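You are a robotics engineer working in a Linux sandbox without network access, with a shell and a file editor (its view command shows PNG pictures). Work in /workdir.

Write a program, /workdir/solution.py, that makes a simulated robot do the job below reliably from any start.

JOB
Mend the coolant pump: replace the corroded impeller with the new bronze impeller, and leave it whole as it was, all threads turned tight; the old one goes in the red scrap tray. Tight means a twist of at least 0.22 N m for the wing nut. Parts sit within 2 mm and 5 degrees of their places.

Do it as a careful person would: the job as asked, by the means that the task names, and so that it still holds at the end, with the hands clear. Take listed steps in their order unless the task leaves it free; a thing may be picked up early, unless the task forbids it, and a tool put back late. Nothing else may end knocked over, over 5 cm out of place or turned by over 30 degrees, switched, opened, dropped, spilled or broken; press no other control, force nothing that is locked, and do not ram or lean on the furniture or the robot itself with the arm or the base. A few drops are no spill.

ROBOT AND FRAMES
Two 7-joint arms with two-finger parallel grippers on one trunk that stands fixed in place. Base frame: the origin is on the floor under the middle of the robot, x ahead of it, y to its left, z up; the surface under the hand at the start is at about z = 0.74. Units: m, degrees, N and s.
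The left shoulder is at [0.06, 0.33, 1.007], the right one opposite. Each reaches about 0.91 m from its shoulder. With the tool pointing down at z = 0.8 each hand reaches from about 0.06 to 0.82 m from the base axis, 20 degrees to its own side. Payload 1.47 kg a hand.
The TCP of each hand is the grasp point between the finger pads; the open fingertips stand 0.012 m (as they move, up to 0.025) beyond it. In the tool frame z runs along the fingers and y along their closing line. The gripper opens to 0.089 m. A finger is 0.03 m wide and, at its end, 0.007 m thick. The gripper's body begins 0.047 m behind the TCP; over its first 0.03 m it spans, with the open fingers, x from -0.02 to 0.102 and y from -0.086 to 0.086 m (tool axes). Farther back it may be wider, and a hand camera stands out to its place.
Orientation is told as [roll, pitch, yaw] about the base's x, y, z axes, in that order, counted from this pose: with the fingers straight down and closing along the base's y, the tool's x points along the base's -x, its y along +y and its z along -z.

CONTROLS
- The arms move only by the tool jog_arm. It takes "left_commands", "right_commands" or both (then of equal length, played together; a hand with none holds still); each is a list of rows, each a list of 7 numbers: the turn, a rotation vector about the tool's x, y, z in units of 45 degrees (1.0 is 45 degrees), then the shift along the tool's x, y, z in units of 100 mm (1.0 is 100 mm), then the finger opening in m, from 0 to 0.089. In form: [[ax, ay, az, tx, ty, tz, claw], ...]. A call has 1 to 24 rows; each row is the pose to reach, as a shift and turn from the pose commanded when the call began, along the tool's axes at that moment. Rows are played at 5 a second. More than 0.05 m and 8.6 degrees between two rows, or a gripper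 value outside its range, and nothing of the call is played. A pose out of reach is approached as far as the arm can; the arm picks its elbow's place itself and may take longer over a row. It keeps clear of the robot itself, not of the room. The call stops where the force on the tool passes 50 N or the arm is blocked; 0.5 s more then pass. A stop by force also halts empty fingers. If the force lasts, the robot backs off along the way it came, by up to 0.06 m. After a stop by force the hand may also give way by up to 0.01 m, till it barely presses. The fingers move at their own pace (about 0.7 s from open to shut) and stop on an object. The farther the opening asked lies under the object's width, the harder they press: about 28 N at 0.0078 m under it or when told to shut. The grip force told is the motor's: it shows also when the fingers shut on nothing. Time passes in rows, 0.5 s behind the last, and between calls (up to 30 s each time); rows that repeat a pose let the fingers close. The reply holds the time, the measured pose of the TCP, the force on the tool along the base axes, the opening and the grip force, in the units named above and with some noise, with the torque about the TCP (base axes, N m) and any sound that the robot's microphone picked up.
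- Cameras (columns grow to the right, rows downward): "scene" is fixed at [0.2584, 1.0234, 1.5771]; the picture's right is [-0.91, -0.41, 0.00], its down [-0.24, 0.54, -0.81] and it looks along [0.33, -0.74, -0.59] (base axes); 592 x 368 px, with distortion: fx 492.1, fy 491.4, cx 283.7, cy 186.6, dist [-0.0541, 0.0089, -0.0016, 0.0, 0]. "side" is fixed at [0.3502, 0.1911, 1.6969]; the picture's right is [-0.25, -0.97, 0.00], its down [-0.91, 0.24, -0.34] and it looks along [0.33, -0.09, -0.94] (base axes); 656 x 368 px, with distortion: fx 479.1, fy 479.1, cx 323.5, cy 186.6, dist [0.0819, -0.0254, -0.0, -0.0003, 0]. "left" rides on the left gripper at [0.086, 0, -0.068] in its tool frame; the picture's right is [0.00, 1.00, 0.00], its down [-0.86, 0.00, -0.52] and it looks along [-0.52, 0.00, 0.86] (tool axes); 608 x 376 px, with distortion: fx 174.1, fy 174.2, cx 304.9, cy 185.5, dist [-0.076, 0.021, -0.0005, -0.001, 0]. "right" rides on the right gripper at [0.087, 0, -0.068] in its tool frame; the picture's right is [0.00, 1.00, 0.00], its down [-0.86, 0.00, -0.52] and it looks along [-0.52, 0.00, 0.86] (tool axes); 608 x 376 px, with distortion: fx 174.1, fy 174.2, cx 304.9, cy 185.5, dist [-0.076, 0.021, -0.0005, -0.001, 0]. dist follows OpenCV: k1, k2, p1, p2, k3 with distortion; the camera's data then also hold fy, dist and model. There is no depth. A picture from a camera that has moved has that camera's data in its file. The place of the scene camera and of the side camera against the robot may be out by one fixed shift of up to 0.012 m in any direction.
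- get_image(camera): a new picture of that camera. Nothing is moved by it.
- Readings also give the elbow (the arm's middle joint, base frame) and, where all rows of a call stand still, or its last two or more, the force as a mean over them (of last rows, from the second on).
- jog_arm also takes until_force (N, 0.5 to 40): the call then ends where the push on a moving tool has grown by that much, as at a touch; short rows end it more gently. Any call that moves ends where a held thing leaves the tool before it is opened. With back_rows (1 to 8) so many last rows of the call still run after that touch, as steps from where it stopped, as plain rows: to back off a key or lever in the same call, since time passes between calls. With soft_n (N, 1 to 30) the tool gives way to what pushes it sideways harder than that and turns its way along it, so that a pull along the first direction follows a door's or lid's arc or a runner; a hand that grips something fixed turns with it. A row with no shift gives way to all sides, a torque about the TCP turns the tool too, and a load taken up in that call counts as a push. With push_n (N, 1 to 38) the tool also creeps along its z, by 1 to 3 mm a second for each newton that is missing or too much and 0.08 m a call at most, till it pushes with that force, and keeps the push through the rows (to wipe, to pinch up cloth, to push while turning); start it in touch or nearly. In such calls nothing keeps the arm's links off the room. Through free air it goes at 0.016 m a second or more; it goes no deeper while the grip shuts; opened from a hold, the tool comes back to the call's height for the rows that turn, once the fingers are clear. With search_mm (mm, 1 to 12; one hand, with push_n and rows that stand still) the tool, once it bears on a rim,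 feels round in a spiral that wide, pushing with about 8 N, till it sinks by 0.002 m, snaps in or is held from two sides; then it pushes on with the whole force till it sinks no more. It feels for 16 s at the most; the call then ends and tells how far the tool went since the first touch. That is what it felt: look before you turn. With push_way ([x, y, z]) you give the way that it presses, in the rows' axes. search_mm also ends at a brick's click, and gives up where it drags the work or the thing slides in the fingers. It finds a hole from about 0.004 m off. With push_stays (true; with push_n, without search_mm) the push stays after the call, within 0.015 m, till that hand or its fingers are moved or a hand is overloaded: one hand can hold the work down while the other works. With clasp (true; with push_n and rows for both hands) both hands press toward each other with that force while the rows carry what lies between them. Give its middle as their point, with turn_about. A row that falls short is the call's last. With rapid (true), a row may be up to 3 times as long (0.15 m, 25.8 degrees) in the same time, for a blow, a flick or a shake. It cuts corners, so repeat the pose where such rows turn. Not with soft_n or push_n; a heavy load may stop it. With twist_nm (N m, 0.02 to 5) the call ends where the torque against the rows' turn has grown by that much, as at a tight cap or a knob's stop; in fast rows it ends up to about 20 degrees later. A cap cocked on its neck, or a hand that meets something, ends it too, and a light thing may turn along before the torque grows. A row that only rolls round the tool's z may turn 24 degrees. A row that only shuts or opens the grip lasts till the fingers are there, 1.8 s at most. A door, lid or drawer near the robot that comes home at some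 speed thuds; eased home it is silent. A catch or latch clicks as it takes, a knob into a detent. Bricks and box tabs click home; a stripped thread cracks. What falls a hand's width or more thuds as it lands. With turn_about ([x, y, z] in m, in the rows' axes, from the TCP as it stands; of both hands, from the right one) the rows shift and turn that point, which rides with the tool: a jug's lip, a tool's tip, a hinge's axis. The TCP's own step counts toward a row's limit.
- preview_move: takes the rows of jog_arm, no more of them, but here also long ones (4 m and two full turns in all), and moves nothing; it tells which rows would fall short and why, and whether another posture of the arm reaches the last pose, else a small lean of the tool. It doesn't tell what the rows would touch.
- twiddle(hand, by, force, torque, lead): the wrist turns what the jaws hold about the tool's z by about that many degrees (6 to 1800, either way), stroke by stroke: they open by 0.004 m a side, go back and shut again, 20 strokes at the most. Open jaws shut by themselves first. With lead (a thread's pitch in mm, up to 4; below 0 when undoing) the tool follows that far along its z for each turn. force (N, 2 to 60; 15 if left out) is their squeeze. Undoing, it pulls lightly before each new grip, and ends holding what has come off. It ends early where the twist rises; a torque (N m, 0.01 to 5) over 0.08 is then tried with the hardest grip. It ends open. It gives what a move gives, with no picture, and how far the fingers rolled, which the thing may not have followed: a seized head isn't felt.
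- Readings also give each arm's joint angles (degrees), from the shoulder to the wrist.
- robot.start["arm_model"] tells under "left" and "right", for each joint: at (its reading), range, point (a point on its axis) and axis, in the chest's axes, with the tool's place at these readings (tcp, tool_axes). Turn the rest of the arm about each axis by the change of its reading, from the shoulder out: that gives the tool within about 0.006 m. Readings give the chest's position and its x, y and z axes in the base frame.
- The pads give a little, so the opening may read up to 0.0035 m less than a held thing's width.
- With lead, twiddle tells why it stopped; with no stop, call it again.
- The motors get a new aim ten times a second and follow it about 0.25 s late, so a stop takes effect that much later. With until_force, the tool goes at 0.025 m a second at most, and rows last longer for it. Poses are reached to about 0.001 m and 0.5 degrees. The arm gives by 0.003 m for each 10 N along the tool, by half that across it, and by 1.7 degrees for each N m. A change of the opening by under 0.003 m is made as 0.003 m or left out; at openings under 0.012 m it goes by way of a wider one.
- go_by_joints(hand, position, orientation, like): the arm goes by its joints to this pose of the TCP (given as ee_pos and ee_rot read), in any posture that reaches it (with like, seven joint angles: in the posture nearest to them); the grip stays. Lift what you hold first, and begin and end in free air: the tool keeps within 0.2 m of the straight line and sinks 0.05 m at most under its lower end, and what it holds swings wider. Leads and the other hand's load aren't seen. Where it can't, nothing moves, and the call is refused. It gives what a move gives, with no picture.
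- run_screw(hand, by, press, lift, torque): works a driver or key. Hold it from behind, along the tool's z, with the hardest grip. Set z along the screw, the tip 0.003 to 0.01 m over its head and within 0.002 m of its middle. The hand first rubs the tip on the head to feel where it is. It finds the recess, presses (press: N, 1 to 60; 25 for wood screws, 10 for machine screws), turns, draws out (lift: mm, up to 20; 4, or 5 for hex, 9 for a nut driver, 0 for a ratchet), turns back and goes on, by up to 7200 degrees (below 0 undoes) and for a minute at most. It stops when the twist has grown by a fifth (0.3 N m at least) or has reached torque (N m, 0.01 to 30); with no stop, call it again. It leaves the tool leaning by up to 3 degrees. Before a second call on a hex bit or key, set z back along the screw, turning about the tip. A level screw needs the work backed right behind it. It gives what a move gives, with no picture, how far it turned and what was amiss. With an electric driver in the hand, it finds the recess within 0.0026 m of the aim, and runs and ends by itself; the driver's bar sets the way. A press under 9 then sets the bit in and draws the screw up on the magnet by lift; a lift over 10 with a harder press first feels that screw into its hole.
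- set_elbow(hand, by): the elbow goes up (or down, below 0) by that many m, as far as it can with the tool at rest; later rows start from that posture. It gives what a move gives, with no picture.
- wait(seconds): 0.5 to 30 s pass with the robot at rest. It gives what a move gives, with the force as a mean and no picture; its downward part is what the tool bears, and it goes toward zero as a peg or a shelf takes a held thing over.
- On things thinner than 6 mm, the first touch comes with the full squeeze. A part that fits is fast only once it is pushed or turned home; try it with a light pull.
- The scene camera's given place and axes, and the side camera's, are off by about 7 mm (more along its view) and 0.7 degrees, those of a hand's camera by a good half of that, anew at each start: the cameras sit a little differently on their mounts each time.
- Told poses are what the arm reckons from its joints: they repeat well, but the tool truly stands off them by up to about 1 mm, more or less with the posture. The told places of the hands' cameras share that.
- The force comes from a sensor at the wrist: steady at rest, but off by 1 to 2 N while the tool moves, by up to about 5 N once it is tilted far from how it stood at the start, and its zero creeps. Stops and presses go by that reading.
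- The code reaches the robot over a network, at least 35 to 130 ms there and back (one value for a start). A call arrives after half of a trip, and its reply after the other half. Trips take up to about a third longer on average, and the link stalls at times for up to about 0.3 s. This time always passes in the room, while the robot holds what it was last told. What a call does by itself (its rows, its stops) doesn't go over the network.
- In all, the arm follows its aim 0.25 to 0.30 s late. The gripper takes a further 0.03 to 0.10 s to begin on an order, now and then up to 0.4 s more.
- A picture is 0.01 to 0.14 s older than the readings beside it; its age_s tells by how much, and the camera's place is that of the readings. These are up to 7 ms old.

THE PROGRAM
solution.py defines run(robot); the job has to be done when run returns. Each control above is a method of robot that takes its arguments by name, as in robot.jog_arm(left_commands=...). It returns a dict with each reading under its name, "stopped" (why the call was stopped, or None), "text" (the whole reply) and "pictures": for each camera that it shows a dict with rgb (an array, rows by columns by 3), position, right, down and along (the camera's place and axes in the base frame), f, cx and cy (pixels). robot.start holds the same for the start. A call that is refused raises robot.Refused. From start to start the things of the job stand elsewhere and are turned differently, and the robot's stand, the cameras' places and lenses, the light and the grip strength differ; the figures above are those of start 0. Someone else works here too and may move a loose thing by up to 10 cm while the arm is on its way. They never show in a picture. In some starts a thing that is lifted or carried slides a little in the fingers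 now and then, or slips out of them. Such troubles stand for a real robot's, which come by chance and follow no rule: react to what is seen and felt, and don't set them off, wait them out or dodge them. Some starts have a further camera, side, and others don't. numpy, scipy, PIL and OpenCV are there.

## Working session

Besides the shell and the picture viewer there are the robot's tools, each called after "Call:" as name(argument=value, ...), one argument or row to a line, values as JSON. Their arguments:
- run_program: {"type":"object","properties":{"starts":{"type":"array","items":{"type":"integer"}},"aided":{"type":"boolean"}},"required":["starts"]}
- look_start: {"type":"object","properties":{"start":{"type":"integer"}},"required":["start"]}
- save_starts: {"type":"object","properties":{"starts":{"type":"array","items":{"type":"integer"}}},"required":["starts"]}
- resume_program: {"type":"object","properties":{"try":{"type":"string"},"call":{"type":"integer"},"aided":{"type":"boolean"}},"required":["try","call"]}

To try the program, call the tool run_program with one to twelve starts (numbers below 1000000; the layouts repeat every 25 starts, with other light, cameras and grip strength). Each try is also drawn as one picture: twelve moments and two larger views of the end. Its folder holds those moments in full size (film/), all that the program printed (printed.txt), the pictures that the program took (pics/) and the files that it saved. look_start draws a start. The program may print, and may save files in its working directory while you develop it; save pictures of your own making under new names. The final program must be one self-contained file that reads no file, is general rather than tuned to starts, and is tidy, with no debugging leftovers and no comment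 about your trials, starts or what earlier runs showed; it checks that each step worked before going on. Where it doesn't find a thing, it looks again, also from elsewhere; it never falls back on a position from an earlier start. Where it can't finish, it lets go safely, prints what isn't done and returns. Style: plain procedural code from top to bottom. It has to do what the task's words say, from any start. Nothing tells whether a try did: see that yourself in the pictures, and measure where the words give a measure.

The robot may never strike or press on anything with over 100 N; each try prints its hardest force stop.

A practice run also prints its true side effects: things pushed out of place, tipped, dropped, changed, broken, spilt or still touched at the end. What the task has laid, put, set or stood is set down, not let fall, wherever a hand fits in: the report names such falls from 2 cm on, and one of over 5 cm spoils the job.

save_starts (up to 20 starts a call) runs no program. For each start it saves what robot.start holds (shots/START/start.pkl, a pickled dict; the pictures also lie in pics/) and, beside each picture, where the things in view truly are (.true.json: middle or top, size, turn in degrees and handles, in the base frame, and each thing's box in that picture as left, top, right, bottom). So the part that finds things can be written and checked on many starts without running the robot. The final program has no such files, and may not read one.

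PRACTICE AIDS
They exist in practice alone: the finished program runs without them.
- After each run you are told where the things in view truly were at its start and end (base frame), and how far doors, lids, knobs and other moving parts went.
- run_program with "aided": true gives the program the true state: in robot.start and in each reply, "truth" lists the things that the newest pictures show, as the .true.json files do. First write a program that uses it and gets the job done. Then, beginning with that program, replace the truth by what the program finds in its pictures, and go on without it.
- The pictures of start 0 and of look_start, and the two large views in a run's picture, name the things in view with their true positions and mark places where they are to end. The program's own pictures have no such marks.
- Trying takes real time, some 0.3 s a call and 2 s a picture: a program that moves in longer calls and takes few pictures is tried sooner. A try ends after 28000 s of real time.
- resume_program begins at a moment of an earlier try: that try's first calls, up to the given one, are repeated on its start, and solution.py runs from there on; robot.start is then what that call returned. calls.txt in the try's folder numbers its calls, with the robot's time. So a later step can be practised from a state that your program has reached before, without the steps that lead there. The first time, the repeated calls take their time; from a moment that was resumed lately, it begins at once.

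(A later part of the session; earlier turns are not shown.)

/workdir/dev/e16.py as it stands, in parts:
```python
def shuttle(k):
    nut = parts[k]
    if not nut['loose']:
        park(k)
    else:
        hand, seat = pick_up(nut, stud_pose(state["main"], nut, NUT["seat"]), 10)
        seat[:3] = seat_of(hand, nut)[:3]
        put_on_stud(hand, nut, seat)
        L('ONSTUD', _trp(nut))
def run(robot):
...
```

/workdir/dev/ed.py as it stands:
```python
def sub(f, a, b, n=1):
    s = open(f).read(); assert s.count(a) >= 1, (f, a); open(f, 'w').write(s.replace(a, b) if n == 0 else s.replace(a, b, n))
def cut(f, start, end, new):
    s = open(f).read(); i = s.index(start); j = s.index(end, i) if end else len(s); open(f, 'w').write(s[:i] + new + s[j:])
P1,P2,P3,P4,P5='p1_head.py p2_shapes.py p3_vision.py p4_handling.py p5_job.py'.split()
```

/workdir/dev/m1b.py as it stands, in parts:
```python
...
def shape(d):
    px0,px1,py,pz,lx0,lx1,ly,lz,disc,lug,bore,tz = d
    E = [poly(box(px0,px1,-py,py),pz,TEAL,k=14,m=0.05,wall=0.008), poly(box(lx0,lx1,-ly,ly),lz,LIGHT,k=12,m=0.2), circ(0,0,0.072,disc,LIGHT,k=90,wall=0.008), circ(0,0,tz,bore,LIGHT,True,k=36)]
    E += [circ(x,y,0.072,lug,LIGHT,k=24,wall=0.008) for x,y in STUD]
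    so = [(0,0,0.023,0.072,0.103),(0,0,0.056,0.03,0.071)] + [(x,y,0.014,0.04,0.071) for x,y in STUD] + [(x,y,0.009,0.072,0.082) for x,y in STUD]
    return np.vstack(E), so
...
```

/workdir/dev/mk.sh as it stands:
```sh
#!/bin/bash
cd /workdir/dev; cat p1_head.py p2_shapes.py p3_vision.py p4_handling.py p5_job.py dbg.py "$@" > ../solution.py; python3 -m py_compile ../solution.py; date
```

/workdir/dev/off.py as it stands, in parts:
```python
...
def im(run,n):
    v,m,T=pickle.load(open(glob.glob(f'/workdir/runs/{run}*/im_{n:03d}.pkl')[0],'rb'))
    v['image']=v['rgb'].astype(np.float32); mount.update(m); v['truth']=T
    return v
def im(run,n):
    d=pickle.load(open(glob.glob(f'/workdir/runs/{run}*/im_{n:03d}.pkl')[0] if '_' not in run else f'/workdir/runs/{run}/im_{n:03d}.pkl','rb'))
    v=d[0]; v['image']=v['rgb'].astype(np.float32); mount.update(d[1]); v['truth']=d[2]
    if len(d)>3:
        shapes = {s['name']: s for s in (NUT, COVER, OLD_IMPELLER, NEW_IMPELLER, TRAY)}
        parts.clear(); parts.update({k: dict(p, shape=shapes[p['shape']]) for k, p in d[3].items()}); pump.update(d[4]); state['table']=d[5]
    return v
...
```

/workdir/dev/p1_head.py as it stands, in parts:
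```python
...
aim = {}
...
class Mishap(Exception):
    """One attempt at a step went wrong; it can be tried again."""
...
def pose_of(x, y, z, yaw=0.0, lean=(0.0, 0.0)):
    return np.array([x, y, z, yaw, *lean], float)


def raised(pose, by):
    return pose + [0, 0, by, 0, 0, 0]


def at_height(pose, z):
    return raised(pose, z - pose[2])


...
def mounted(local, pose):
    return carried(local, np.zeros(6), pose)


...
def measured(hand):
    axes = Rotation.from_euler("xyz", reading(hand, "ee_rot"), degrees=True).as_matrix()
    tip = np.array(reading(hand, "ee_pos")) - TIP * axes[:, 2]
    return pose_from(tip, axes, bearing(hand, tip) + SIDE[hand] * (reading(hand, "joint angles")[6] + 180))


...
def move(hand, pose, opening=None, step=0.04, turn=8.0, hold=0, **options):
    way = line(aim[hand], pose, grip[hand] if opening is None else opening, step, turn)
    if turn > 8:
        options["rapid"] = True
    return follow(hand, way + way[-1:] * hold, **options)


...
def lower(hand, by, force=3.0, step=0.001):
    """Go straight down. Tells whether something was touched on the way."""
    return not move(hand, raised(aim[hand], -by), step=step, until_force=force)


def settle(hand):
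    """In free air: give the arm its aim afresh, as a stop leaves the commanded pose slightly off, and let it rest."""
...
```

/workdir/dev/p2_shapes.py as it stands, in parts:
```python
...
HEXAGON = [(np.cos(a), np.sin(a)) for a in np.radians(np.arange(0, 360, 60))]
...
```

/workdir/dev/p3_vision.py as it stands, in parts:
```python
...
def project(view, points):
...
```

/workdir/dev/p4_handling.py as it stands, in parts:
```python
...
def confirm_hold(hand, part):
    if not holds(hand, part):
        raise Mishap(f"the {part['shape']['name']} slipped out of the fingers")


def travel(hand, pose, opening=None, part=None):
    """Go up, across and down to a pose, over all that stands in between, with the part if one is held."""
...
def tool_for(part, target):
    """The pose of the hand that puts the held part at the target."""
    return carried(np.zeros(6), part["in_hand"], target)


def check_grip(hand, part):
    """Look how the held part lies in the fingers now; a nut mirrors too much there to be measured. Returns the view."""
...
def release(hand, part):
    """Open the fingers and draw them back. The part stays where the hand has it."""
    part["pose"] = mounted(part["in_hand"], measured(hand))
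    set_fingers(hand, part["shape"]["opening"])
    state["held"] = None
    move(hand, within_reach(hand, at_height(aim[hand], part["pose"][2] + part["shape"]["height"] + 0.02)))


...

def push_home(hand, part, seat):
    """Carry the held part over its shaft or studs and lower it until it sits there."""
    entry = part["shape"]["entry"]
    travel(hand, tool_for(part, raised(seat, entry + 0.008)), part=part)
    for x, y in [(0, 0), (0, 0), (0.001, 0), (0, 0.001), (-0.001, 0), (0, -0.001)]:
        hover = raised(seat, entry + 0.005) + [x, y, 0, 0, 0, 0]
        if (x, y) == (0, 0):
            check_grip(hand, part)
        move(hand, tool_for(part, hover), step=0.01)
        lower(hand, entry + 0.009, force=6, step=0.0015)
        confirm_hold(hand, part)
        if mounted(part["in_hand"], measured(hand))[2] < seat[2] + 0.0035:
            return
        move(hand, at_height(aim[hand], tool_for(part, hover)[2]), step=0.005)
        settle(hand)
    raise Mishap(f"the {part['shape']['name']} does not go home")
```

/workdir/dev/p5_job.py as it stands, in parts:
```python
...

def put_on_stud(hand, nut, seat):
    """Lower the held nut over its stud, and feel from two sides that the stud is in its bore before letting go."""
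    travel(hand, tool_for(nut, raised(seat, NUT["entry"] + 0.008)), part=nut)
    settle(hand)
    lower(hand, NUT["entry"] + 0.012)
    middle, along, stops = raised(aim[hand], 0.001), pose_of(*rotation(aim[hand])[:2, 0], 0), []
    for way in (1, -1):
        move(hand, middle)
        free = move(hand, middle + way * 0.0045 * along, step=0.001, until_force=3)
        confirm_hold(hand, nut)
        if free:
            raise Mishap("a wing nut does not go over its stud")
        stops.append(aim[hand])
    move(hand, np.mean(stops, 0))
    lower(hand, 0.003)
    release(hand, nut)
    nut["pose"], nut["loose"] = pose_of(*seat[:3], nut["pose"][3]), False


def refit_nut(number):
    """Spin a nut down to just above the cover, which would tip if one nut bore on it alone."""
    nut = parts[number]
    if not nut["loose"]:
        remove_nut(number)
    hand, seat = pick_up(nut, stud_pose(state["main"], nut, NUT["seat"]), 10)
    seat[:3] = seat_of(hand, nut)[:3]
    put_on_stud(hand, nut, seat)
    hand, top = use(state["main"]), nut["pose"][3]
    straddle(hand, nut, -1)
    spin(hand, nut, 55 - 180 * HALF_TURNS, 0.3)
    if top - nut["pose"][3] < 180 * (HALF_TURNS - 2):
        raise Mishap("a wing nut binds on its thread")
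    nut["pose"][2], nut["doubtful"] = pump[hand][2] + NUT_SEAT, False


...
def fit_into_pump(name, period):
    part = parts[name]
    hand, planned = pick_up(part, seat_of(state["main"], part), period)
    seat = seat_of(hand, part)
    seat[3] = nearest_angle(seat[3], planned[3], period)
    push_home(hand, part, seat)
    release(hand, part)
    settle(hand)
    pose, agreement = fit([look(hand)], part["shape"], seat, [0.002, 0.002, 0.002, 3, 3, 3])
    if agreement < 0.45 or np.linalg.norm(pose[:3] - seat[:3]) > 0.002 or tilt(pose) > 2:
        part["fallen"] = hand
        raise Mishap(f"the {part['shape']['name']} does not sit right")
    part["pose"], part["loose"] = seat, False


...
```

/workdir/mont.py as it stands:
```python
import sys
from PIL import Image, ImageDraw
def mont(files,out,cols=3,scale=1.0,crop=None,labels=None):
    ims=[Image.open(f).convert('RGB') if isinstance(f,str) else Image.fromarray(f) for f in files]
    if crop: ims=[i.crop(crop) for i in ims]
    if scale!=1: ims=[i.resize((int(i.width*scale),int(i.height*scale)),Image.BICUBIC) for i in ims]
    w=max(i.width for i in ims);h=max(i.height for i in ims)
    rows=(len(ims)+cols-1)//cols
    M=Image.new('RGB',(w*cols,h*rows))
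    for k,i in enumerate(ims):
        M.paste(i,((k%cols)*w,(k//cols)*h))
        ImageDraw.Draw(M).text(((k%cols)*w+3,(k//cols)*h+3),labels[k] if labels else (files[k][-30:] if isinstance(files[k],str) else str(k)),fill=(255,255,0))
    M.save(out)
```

```bash
cd /workdir/runs; cat > /workdir/dev/a1.py <<'E'
import re,glob,sys
for d in sorted(glob.glob('022_start*')):
    L=[l for l in open(d+'/log.txt')]
    grip=None;loc=None
    for i,l in enumerate(L):
        if 'located wing nut True' in l: loc=l
        if 'fingers 0.000' in l: grip=l
        m=re.search(r'lower (\w+) sank ([\d.]+) (\w) \[([\d.-]+) ([\d.-]+) ([\d.-]+)\|([^\]]*)\]',l)
        if m and 815<float(m[6])<835 and float(m[2])>4:
            nxt=[x for x in L[i+1:i+9] if 'ONSTUD' in x or 'RECOVER' in x]
            g=re.search(r'\[([\d.-]+) ([\d.-]+) ([\d.-]+)\|([^\]]*)\]',grip)
            lo=re.search(r'\[([\d.-]+) ([\d.-]+) ([\d.-]+)\|([^\]]*)\].*\(\[([\d.-]+), ([\d.-]+)',loc)
            print(d[9:],m[2],m[3],m[4],m[5],m[6],m[7],'OK' if nxt and 'ONSTUD' in nxt[0] else 'FAIL','| grip',g[1],g[2],g[3],g[4],'| seen',lo[1],lo[2],lo[3],'true',lo[5],lo[6])
E
python3 /workdir/dev/a1.py
```

```text
0 9.7 l 628.5 73.1 825.8 10.1 0.1 0.0 FAIL | grip 512.4 206.0 742.6 28.1 -0.1 0.2 | seen 512.4 206.4 740.6 true 0.511 0.206
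0 13.4 l 628.5 73.8 822.4 10.3 0.2 -0.3 OK | grip 512.1 208.2 742.9 19.4 0.0 0.0 | seen 511.9 208.2 740.6 true 0.511 0.208
0 14.7 r 626.3 73.5 821.1 -29.8 -0.5 -0.9 OK | grip 534.3 179.6 742.0 11.5 0.1 -0.7 | seen 534.5 179.1 740.6 true 0.534 0.178
0 9.6 l 628.4 188.0 826.1 30.2 -0.1 -0.1 FAIL | grip 512.9 208.2 742.8 19.4 0.0 -0.1 | seen 512.8 208.1 740.6 true 0.512 0.208
0 14.2 l 628.2 188.4 821.1 30.1 0.0 0.1 OK | grip 512.7 207.6 742.4 29.3 -0.0 0.1 | seen 512.4 207.5 740.6 true 0.511 0.207
1 13.7 l 628.2 74.1 820.4 9.9 -0.0 -0.5 OK | grip 503.2 192.9 741.0 18.1 0.1 -0.1 | seen 503.7 192.4 739.4 true 0.503 0.19
1 14.1 l 628.1 74.3 820.4 10.3 -0.3 -0.6 OK | grip 503.7 193.2 741.3 17.3 -0.1 -0.3 | seen 503.9 193.1 739.4 true 0.503 0.191
1 13.7 l 628.2 74.1 820.8 10.2 -0.1 -0.0 OK | grip 533.2 158.3 741.3 16.0 0.0 0.0 | seen 533.3 158.6 739.3 true 0.532 0.157
1 13.8 l 627.4 188.4 820.4 30.0 0.0 -0.1 OK | grip 503.1 192.2 741.1 17.9 -0.1 0.1 | seen 503.0 192.3 739.4 true 0.503 0.191
12 9.7 l 627.4 23.0 825.5 10.1 -0.0 -0.4 FAIL | grip 519.6 171.1 742.2 15.1 0.0 -0.1 | seen 520.0 171.3 740.1 true 0.519 0.171
12 9.6 l 627.8 22.9 825.3 10.1 -0.2 0.1 FAIL | grip 520.0 170.9 741.9 20.4 -0.1 0.1 | seen 520.0 171.1 740.1 true 0.52 0.171
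12 13.7 l 627.1 23.6 821.5 10.1 0.1 -0.2 OK | grip 519.7 171.3 742.3 19.4 -0.1 -0.0 | seen 520.3 171.1 740.1 true 0.52 0.171
12 9.3 l 627.7 23.5 826.9 10.5 1.5 -5.6 FAIL | grip 537.9 147.7 743.3 14.4 1.8 -5.5 | seen 538.1 147.1 740.1 true 0.538 0.147
12 10.0 l 627.8 23.0 825.2 10.0 -0.1 -0.1 FAIL | grip 520.7 171.7 742.2 20.1 -0.0 0.1 | seen 520.9 171.6 740.0 true 0.52 0.172
12 9.1 l 627.9 23.0 825.5 10.5 -0.0 -0.3 FAIL | grip 520.1 170.7 741.6 20.1 0.0 -0.1 | seen 519.8 171.0 740.0 true 0.519 0.171
12 9.4 l 627.5 23.1 825.6 10.0 0.1 -0.3 FAIL | grip 520.2 170.9 742.0 19.8 0.0 0.0 | seen 520.3 171.2 740.1 true 0.52 0.171
12 9.7 l 627.5 22.7 825.6 10.3 0.2 0.0 FAIL | grip 520.9 171.7 742.3 19.7 0.1 0.1 | seen 521.2 171.6 740.0 true 0.52 0.172
12 13.9 l 628.3 23.8 820.6 10.0 -0.1 -0.1 OK | grip 520.8 171.4 741.5 20.1 -0.1 0.1 | seen 520.3 171.5 740.0 true 0.519 0.171
12 13.8 l 627.1 138.0 820.8 29.7 0.3 -0.3 OK | grip 520.2 171.2 741.6 12.5 -0.2 -0.1 | seen 520.8 171.4 740.0 true 0.52 0.171
12 14.0 l 626.9 137.8 821.9 30.2 -1.8 4.1 OK | grip 538.3 162.4 742.6 80.6 -4.6 1.1 | seen 538.7 162.7 739.7 true 0.538 0.162
14 7.7 l 727.4 29.8 829.2 139.4 -3.9 -4.6 FAIL | grip 517.4 -55.8 744.1 -2.8 0.4 6.0 | seen 516.6 -56.2 740.6 true 0.516 -0.056
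14 10.6 l 727.1 28.5 827.0 139.3 -5.1 -5.9 FAIL | grip 517.8 -57.5 744.4 124.4 -6.6 -4.5 | seen 517.6 -57.4 740.3 true 0.517 -0.056
14 13.8 l 726.3 29.8 822.9 139.4 -4.0 -4.8 OK | grip 516.2 -55.6 743.6 123.9 -5.0 -3.5 | seen 516.4 -55.8 740.3 true 0.515 -0.055
14 9.7 l 727.2 29.1 829.5 99.9 -13.8 -2.9 OK | grip 517.8 -56.9 746.1 168.9 -2.1 -13.9 | seen 518.1 -56.8 740.3 true 0.517 -0.056
14 13.3 l 627.9 -26.8 821.9 9.9 0.0 0.0 OK | grip 516.5 -56.7 742.4 0.5 -0.1 0.1 | seen 516.4 -56.4 740.6 true 0.516 -0.056
15 13.5 l 578.1 72.6 821.5 9.3 -0.0 -0.4 OK | grip 445.2 107.4 742.0 6.0 0.0 -0.2 | seen 444.8 107.7 740.3 true 0.444 0.108
15 13.5 l 577.2 72.4 821.3 9.4 0.0 -0.3 OK | grip 479.7 98.0 741.9 42.5 0.1 -0.1 | seen 480.1 98.7 740.4 true 0.479 0.099
15 11.2 l 676.2 129.5 823.7 19.2 -0.2 -0.1 OK | grip 444.6 108.3 742.0 5.9 -0.1 0.1 | seen 444.8 107.8 740.4 true 0.444 0.108
15 10.4 l 677.0 129.3 825.2 19.7 -0.0 2.1 OK | grip 442.5 108.9 742.4 173.8 -0.8 -2.1 | seen 442.7 108.8 740.1 true 0.443 0.109
15 9.8 l 676.4 129.0 825.6 19.1 -0.0 0.4 FAIL | grip 444.0 108.0 742.6 6.0 0.1 0.4 | seen 444.4 107.9 740.5 true 0.443 0.108
15 9.7 l 676.8 129.2 825.5 19.2 0.1 -0.1 FAIL | grip 444.3 108.0 742.3 8.0 0.1 0.0 | seen 444.1 107.8 740.4 true 0.443 0.108
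15 9.5 l 676.9 129.4 825.5 19.6 0.2 -0.5 OK | grip 444.1 107.6 742.0 7.9 0.1 -0.3 | seen 444.2 107.3 740.3 true 0.444 0.108
16 13.4 r 577.1 -76.9 820.9 -30.0 0.0 0.0 OK | grip 448.0 23.3 741.4 9.3 -0.1 -0.0 | seen 448.1 23.4 740.1 true 0.448 0.024
16 14.2 r 577.7 -77.2 820.7 -29.9 0.3 -0.3 OK | grip 448.7 21.2 741.9 -28.6 0.3 -0.1 | seen 448.6 21.2 740.0 true 0.448 0.022
16 13.6 r 577.4 -76.7 821.2 -30.1 0.1 -0.2 OK | grip 448.9 20.3 741.8 9.7 0.2 0.1 | seen 448.8 20.4 740.0 true 0.448 0.021
16 14.1 r 577.6 -77.2 822.4 -29.8 2.6 5.1 OK | grip 451.9 17.9 743.3 -163.6 2.0 -5.4 | seen 452.0 18.0 739.8 true 0.452 0.019
16 13.7 r 577.1 37.4 821.1 -10.0 -0.0 -0.1 OK | grip 448.0 23.8 741.8 7.1 -0.0 0.1 | seen 448.0 23.5 740.0 true 0.448 0.024
2 14.0 r 674.7 -20.3 819.5 -9.9 0.1 -0.2 OK | grip 444.4 -54.9 740.5 -1.3 -0.0 -0.2 | seen 444.7 -55.4 738.6 true 0.446 -0.055
2 14.1 r 575.4 36.8 820.0 -10.0 0.0 -0.3 OK | grip 444.6 -55.0 741.1 7.3 0.1 -0.2 | seen 444.8 -55.3 738.6 true 0.446 -0.055
22 13.5 r 627.6 -127.7 821.6 -30.1 0.1 0.0 OK | grip 496.2 -36.1 742.2 0.5 0.1 0.1 | seen 496.2 -36.1 740.2 true 0.495 -0.035
22 13.3 r 627.9 -127.7 821.6 -29.8 0.7 -1.1 OK | grip 496.5 -37.1 742.0 -2.0 0.8 -0.5 | seen 496.5 -37.1 740.1 true 0.496 -0.036
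22 9.7 r 627.9 -127.7 826.2 -30.3 1.2 3.0 FAIL | grip 495.9 -35.9 742.8 -174.0 1.1 -3.3 | seen 495.8 -36.4 740.0 true 0.496 -0.035
22 13.2 r 627.5 -127.7 821.7 -30.0 0.1 -0.0 OK | grip 496.8 -35.8 742.1 -15.6 0.0 0.0 | seen 496.8 -36.3 740.2 true 0.496 -0.035
22 9.3 r 726.7 -71.2 825.7 -140.1 1.4 -1.2 FAIL | grip 496.4 -36.7 742.1 4.4 -0.2 1.9 | seen 496.4 -36.4 740.1 true 0.495 -0.035
22 13.6 r 726.2 -71.4 822.0 -99.9 3.8 -1.0 OK | grip 496.3 -36.2 742.5 -127.6 3.0 -2.5 | seen 496.6 -35.9 740.0 true 0.496 -0.035
3 14.2 r 627.7 -13.2 820.7 -10.3 -0.1 0.0 OK | grip 496.0 -103.5 741.8 -9.8 -0.1 0.1 | seen 496.3 -103.4 739.5 true 0.496 -0.103
3 13.9 r 627.5 -13.0 820.9 -10.3 0.4 -0.1 OK | grip 496.6 -103.2 741.8 -7.4 0.3 0.1 | seen 497.0 -102.9 739.6 true 0.496 -0.103
3 13.7 r 626.8 -127.4 820.4 -30.3 -0.1 0.1 OK | grip 496.2 -103.9 741.0 -8.3 -0.1 0.1 | seen 496.4 -103.4 739.5 true 0.496 -0.104
4 13.6 r 577.0 -12.8 820.5 -9.9 0.0 0.0 OK | grip 451.6 -11.7 741.2 1.8 -0.0 0.1 | seen 451.3 -11.6 739.6 true 0.452 -0.012
4 13.6 r 577.7 -13.1 822.5 -20.3 2.3 6.8 OK | grip 459.5 -13.8 742.9 -160.3 2.7 -6.7 | seen 459.6 -13.7 739.3 true 0.461 -0.014
4 13.7 r 576.8 -12.7 821.0 -10.2 -0.4 0.9 OK | grip 453.3 -9.3 741.7 6.7 -0.5 0.9 | seen 453.5 -9.6 739.5 true 0.454 -0.01
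4 13.6 r 577.4 -12.4 820.6 -9.9 0.7 0.6 OK | grip 453.8 -11.1 741.2 5.5 0.4 0.8 | seen 453.4 -11.2 739.5 true 0.454 -0.012
4 13.5 r 676.0 -69.6 820.9 -10.1 0.0 -0.4 OK | grip 452.5 -11.1 741.4 6.8 0.1 -0.2 | seen 452.2 -11.0 739.5 true 0.453 -0.012
4 9.5 r 676.9 -70.4 825.2 -10.4 0.5 0.3 FAIL | grip 452.0 -13.3 741.7 -4.3 0.4 0.4 | seen 451.5 -13.1 739.5 true 0.452 -0.014
4 13.9 r 676.4 -69.3 820.6 -10.0 0.2 -0.1 OK | grip 452.3 -12.0 741.5 6.6 0.0 0.0 | seen 452.1 -12.0 739.5 true 0.452 -0.013
5 13.6 r 626.3 -77.2 820.3 -29.8 0.3 -0.3 OK | grip 516.0 -107.8 741.0 -6.4 0.2 -0.0 | seen 516.2 -108.3 739.0 true 0.517 -0.108
5 14.2 r 725.4 -19.9 821.5 -140.2 3.5 -4.7 OK | grip 516.8 -107.8 742.6 -3.3 0.8 6.1 | seen 516.8 -107.8 738.8 true 0.518 -0.107
5 14.2 r 725.2 -20.1 821.4 -140.0 4.3 -5.6 OK | grip 516.4 -109.0 742.7 -9.2 1.6 6.7 | seen 516.4 -108.9 739.0 true 0.517 -0.108
5 14.2 r 725.8 -19.8 820.8 -139.7 4.5 -5.3 OK | grip 515.4 -108.8 742.0 -11.8 1.4 6.9 | seen 515.9 -108.7 738.9 true 0.517 -0.108
5 14.2 r 725.0 -20.3 820.8 -139.5 4.0 -5.1 OK | grip 517.4 -109.5 742.0 -7.1 1.1 6.6 | seen 517.0 -109.5 738.9 true 0.518 -0.109
5 13.7 r 724.9 -19.8 821.9 -10.4 -1.4 -7.6 OK | grip 531.1 -102.5 742.7 -17.8 -2.3 -7.1 | seen 531.6 -102.6 739.0 true 0.533 -0.102
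7 13.5 l 576.7 22.8 822.0 10.2 0.1 0.0 OK | grip 457.2 147.9 742.4 24.4 -0.0 0.1 | seen 456.8 148.2 740.2 true 0.457 0.148
7 13.2 l 576.5 136.8 822.2 30.4 -0.0 -0.1 OK | grip 447.5 31.5 742.5 -2.7 0.0 0.0 | seen 447.7 31.8 740.3 true 0.448 0.032
7 13.9 l 577.2 137.5 821.8 30.3 -0.1 0.1 OK | grip 448.7 32.5 742.7 -5.7 0.0 0.1 | seen 448.4 32.3 740.3 true 0.449 0.033
```

```bash
cd /workdir/runs; for d in 021_start* 022_start*; do grep -H -B3 -A1 "held thing left" $d/log.txt | grep -v "fit \|look " > /tmp/x; python3 - $d <<'E'
import sys,re
L=[l for l in open(sys.argv[1]+'/log.txt') if 'fit ' not in l and 'look ' not in l]
for i,l in enumerate(L):
    if 'RECOVER' in l and not any('DROP' in x for x in L[max(0,i-2):i]) and any('FOUND' in x for x in L[i:i+4]) and 'Trouble' not in l:
        print(sys.argv[1]); print(''.join(x[:170].rstrip()+'\n' for x in L[i-3:i]+L[i+1:i+3]))
E
done
```

```text
021_start26
 601.5 #273       l [726.3 131.3 816.6|184.5 0.1 -0.1] F [-0.1, 0.0, 0.1] T [0.0, 0.01, 0.01] o 0.0459 0.2
 601.5 #273 RECOVER NoneType: None [('bronze impeller', [0.66, 0.13, 0.797], 0), ('pump cover', [0.671, 0.131, 0.824], 0), ('wing nut', [0.769, 0.212, 0.75], 0), ('wing n
 602.6 #274   fingers 0.058 l [726.3 131.3 816.6|184.5 0.1 -0.1] F [-0.1, 0.0, 0.1] T [0.0, 0.0, 0.02] o 0.0581 0.0
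 626.6 #296   located wing nut False [799.9 121.9 739.6|-53.9 0.0 0.0] [([0.769, 0.212, 0.75], 51.0, 0)]
 626.6 #296   FOUND wing nut [799.9 121.9 739.6|-53.9 0.0 0.0] True [([0.769, 0.212, 0.75], 51.0, 0)]

021_start27
 376.7 #147   plan cover [609.6 -19.5 803.7|-0.1 0.0 0.0] ('right', '[609.6 -19.5 819.7|-0.5 0.0 0.0]', '[508.0 -212.0 755.7|-20.5 0.0 0.0]') cpu 0.1
 387.5 #154   fingers 0.000 r [609.3 -19.7 819.7|-0.5 -0.0 -0.1] F [-0.2, -0.3, -0.2] T [0.21, -0.07, -0.01] o 0.044 28.4
 387.5 #155    !! jog_arm ['stopped in row 8 (right hand): the held thing left the tool; the commanded pose is now the measured one']
 392.1 #157   fingers 0.046 r [608.7 -19.7 843.2|-0.5 0.2 -0.0] F [0.1, -0.2, -0.3] T [0.05, 0.02, 0.0] o 0.0459 0.1
 402.9 #169   FOUND cover [609.6 -19.3 803.4|-0.1 0.2 -0.1] False [([0.622, -0.02, 0.824], -90.0, 0)]

022_start0
 175.4 #79   located wing nut True [512.1 207.9 740.5|2365.7 -0.1 0.1] [([0.511, 0.207, 0.75], -154.0, 0)]
 179.4 #82   fingers 0.000 l [512.2 207.8 742.7|25.5 0.0 0.0] F [-0.3, -0.1, 0.3] T [0.02, -0.05, -0.01] o 0.0161 27.4
 181.5 #85    !! jog_arm ['stopped in row 4 (left hand): the held thing left the tool; the commanded pose is now the measured one']
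 185.1 #87   fingers 0.046 l [512.0 208.4 840.9|25.5 0.0 0.0] F [-0.4, 0.0, 0.0] T [0.0, -0.07, -0.01] o 0.0459 0.0
 195.8 #99   FOUND wing nut [511.9 206.4 741.0|2368.4 -0.3 0.2] True [([0.511, 0.206, 0.75], -151.0, 0)]

022_start15
 202.7 #114   plan wing nut [577.2 72.4 819.8|6.6 0.6 0.7] ('left', '[577.2 72.3 821.8|6.6 0.6 0.7]', '[444.0 108.0 742.3|6.6 0.0 0.0]') cpu 0.0
 214.4 #120   fingers 0.000 l [577.5 72.5 821.6|6.5 0.5 0.7] F [0.3, 0.3, 0.6] T [-0.15, 0.0, 0.0] o 0.0161 27.9
 217.4 #124    !! jog_arm ['heard: thud', 'stopped in row 6 (left hand): the held thing left the tool; the commanded pose is now the measured one']
 230.3 #138   located wing nut False [479.5 97.5 740.1|42.1 0.0 -0.0] [([0.479, 0.099, 0.75], -137.0, 0)]
 230.3 #138   FOUND wing nut [479.5 97.5 740.1|42.1 0.0 -0.0] True [([0.479, 0.099, 0.75], -137.0, 0)]

022_start16
 237.1 #138   located wing nut True [448.1 23.0 739.9|3.8 -0.0 0.1] [([0.448, 0.024, 0.75], -177.0, 0)]
 241.1 #141   fingers 0.000 r [448.1 22.5 742.1|4.0 -0.0 0.1] F [-0.8, -0.2, 0.0] T [0.03, -0.12, -0.01] o 0.016 26.9
 243.1 #144    !! jog_arm ['heard: thud']
 244.5 #145    !! jog_arm ['stopped in row 1 (right hand): the held thing left the tool; the commanded pose is now the measured one']
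 253.9 #156   FOUND wing nut [447.1 21.6 739.7|-27.9 -0.1 -0.2] True [([0.447, 0.022, 0.75], 152.0, 0)]
```

```bash
cd /workdir/dev; cat off.py ed.py; grep -n "look " ../runs/022_start14/log.txt | awk '$2>580 || $1 ~ /:58/' | head -12; grep -n "look " ../runs/022_start1/log.txt | tail -12
```

```text
import pickle,glob,json,sys,time
sys.path.insert(0,'/workdir')
exec(''.join(open('/workdir/dev/'+f).read() for f in sorted(glob.glob1('/workdir/dev','p[1-5]_*.py'))))
from mont import mont
np.set_printoptions(precision=4, suppress=True, linewidth=200)
state['table']=0.74
def shot(s):
    r=pickle.load(open(f'/workdir/shots/{s}/start.pkl','rb')); state['reply']=r
    T={}
    for f in glob.glob(f'/workdir/shots/{s}/pics/*.true.json'):
        for t in json.load(open(f))['things']: T[t['name']]=t
    return {c:view_from(c,p) for c,p in r['pictures'].items()},T
def old(run,tag,hand):
    r,pic=pickle.load(open(glob.glob(f'/workdir/runs/{run}*/im_{tag}.pkl')[0] if '_' not in run else f'/workdir/runs/{run}/im_{tag}.pkl','rb')); state['reply']=r
    return view_from(hand,pic)
def draw(v,shape,pose,others=(),scale=4,pad=14,size=None):
    e,P,uv,n=outline(v,shape,pose,others); al=project(v,placed(shape['edges'][:,:3],pose))
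    x0,y0=np.maximum(al.min(0).astype(int)-pad,0); x1,y1=al.max(0).astype(int)+pad
    crop=v['rgb'][y0:y1,x0:x1]
    if size: scale=size/max(crop.shape[:2])
    im=cv2.resize(crop,None,fx=scale,fy=scale,interpolation=cv2.INTER_CUBIC)
    for p in uv: cv2.circle(im,(int(round((p[0]-x0+0.5)*scale-0.5)),int(round((p[1]-y0+0.5)*scale-0.5))),1,(255,0,255),-1)
    return im
def im(run,n):
    v,m,T=pickle.load(open(glob.glob(f'/workdir/runs/{run}*/im_{n:03d}.pkl')[0],'rb'))
    v['image']=v['rgb'].astype(np.float32); mount.update(m); v['truth']=T
    return v
def im(run,n):
    d=pickle.load(open(glob.glob(f'/workdir/runs/{run}*/im_{n:03d}.pkl')[0] if '_' not in run else f'/workdir/runs/{run}/im_{n:03d}.pkl','rb'))
    v=d[0]; v['image']=v['rgb'].astype(np.float32); mount.update(d[1]); v['truth']=d[2]
    if len(d)>3:
        shapes = {s['name']: s for s in (NUT, COVER, OLD_IMPELLER, NEW_IMPELLER, TRAY)}
        parts.clear(); parts.update({k: dict(p, shape=shapes[p['shape']]) for k, p in d[3].items()}); pump.update(d[4]); state['table']=d[5]
    return v
def mm(p): return 'None' if p is None else '[%.1f %.1f %.1f|%.1f %.1f %.1f]' % (*(np.array(p[:3]) * 1000), *p[3:6])
def sub(f, a, b, n=1):
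    s = open(f).read(); assert s.count(a) >= 1, (f, a); open(f, 'w').write(s.replace(a, b) if n == 0 else s.replace(a, b, n))
def cut(f, start, end, new):
    s = open(f).read(); i = s.index(start); j = s.index(end, i) if end else len(s); open(f, 'w').write(s[:i] + new + s[j:])
P1,P2,P3,P4,P5='p1_head.py p2_shapes.py p3_vision.py p4_handling.py p5_job.py'.split()
204: 587.0 #358    look 35 left
205: 589.9 #361    look 36 left
206: 592.7 #364    look 37 left
208: 594.3 #366    look 38 left
214: 599.6 #370    look 39 left
220: 602.7 #373    look 40 left
226: 605.8 #376    look 41 left
232: 611.1 #380    look 42 left
238: 614.4 #383    look 43 left
137: 370.3 #249    look 28 left
154: 473.1 #282    look 29 left
161: 483.9 #292    look 30 left
175: 525.3 #326    look 31 left
176: 528.0 #329    look 32 left
177: 530.6 #332    look 33 left
183: 534.5 #334    look 34 left
189: 539.4 #338    look 35 left
195: 542.4 #341    look 36 left
201: 545.4 #344    look 37 left
207: 550.9 #348    look 38 left
213: 554.2 #351    look 39 left
```

```bash
cd /workdir/dev; cat > a2.py <<'E'
from off import *
ims=[]
for run,ns in (('022_start14',(35,36,37,39,40,41)),('022_start1',(31,32,33,35,36,37))):
    for n in ns:
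        v=im(run,n)
        T=[t for t in v['truth'] if t['name']=='wing nut' and t['tilt']>40]
        if not T: continue
        t=T[-1]
        u=project(v,np.array(t['centre']))
        x,y=int(u[0]),int(u[1])
        c=np.pad(v['rgb'],((60,60),(60,60),(0,0)))[y+60-32:y+60+32,x+60-32:x+60+32]
        if c.shape[:2]==(64,64): ims.append(cv2.resize(c,None,fx=4,fy=4,interpolation=cv2.INTER_CUBIC))
        print(run,n,t['centre'],t['yaw'],t['tilt'],u)
print(t)
mont(ims,'/workdir/v/a.png',6)
E
python3 a2.py
```

```text
022_start14 35 [0.513, -0.031, 0.748] -147.0 90 [326.2697 182.2239]
022_start14 36 [0.513, -0.031, 0.748] -147.0 90 [286.1913 195.4431]
022_start14 37 [0.513, -0.031, 0.748] -147.0 90 [287.5085 155.5865]
022_start14 39 [0.513, -0.031, 0.748] -147.0 90 [319.5195 144.9356]
022_start14 40 [0.513, -0.031, 0.748] -147.0 90 [297.9604 167.8474]
022_start14 41 [0.513, -0.031, 0.748] -147.0 90 [286.7022 138.7693]
022_start1 31 [0.575, 0.094, 0.748] -8.0 90 [222.128 115.9  ]
022_start1 32 [0.575, 0.094, 0.748] -8.0 90 [387.0936 114.7039]
022_start1 33 [0.575, 0.094, 0.748] -8.0 90 [314.5628 226.1334]
022_start1 35 [0.575, 0.094, 0.748] -8.0 90 [229.0795 151.2561]
022_start1 36 [0.575, 0.094, 0.748] -8.0 90 [353.0805  80.3106]
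022_start1 37 [0.575, 0.094, 0.748] -8.0 90 [334.8344 206.598 ]
{'name': 'wing nut', 'centre': [0.575, 0.094, 0.748], 'size': [0.039, 0.016, 0.02], 'yaw': -8.0, 'tilt': 90, 'foot_top_z': [0.734, 0.761]}
```

View /workdir/v/a.png

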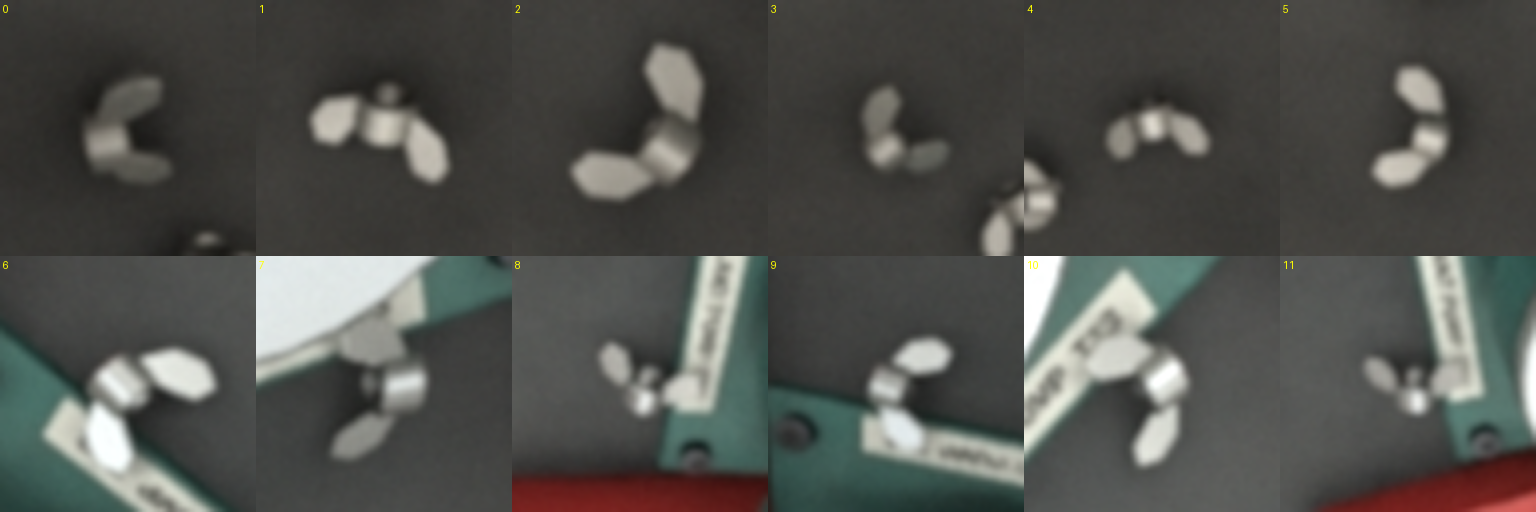

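```bash
cd /workdir/dev; mkdir -p bak2; cp p*.py bak2/; cat > /tmp/e.py <<'E'
exec(open('ed.py').read())
cut(P4,'def push_home',None,'''def push_home(hand, part, seat):
    """Carry the held part over its shaft or studs, lower it until it sits there, and let go."""
    entry = part["shape"]["entry"]
    travel(hand, tool_for(part, raised(seat, entry + 0.008)), part=part)
    for x, y in [(0, 0), *0.0012 * np.array(HEXAGON), (0, 0)]:
        hover = raised(seat, entry + 0.005) + [x, y, 0, 0, 0, 0]
        if (x, y) == (0, 0):
            check_grip(hand, part)
        move(hand, tool_for(part, hover), step=0.01)
        touched = lower(hand, entry + 0.01, force=5, step=0.0015)
        confirm_hold(hand, part)
        if touched and mounted(part["in_hand"], measured(hand))[2] < seat[2] + min(0.0035, entry / 3):
            release(hand, part)
            return
        move(hand, at_height(aim[hand], tool_for(part, hover)[2]), step=0.005)
        settle(hand)
    raise Mishap(f"the {part['shape']['name']} does not go home")
''')
cut(P5,'def put_on_stud','def refit_nut','')
sub(P5,'''    put_on_stud(hand, nut, seat)
''','''    push_home(hand, nut, seat)
    nut["pose"], nut["loose"] = pose_of(*seat[:3], nut["pose"][3]), False
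''')
sub(P5,'''    push_home(hand, part, seat)
    release(hand, part)
''','''    push_home(hand, part, seat)
''')
E
python3 /tmp/e.py; ./mk.sh
```

```text
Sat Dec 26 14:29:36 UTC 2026
```

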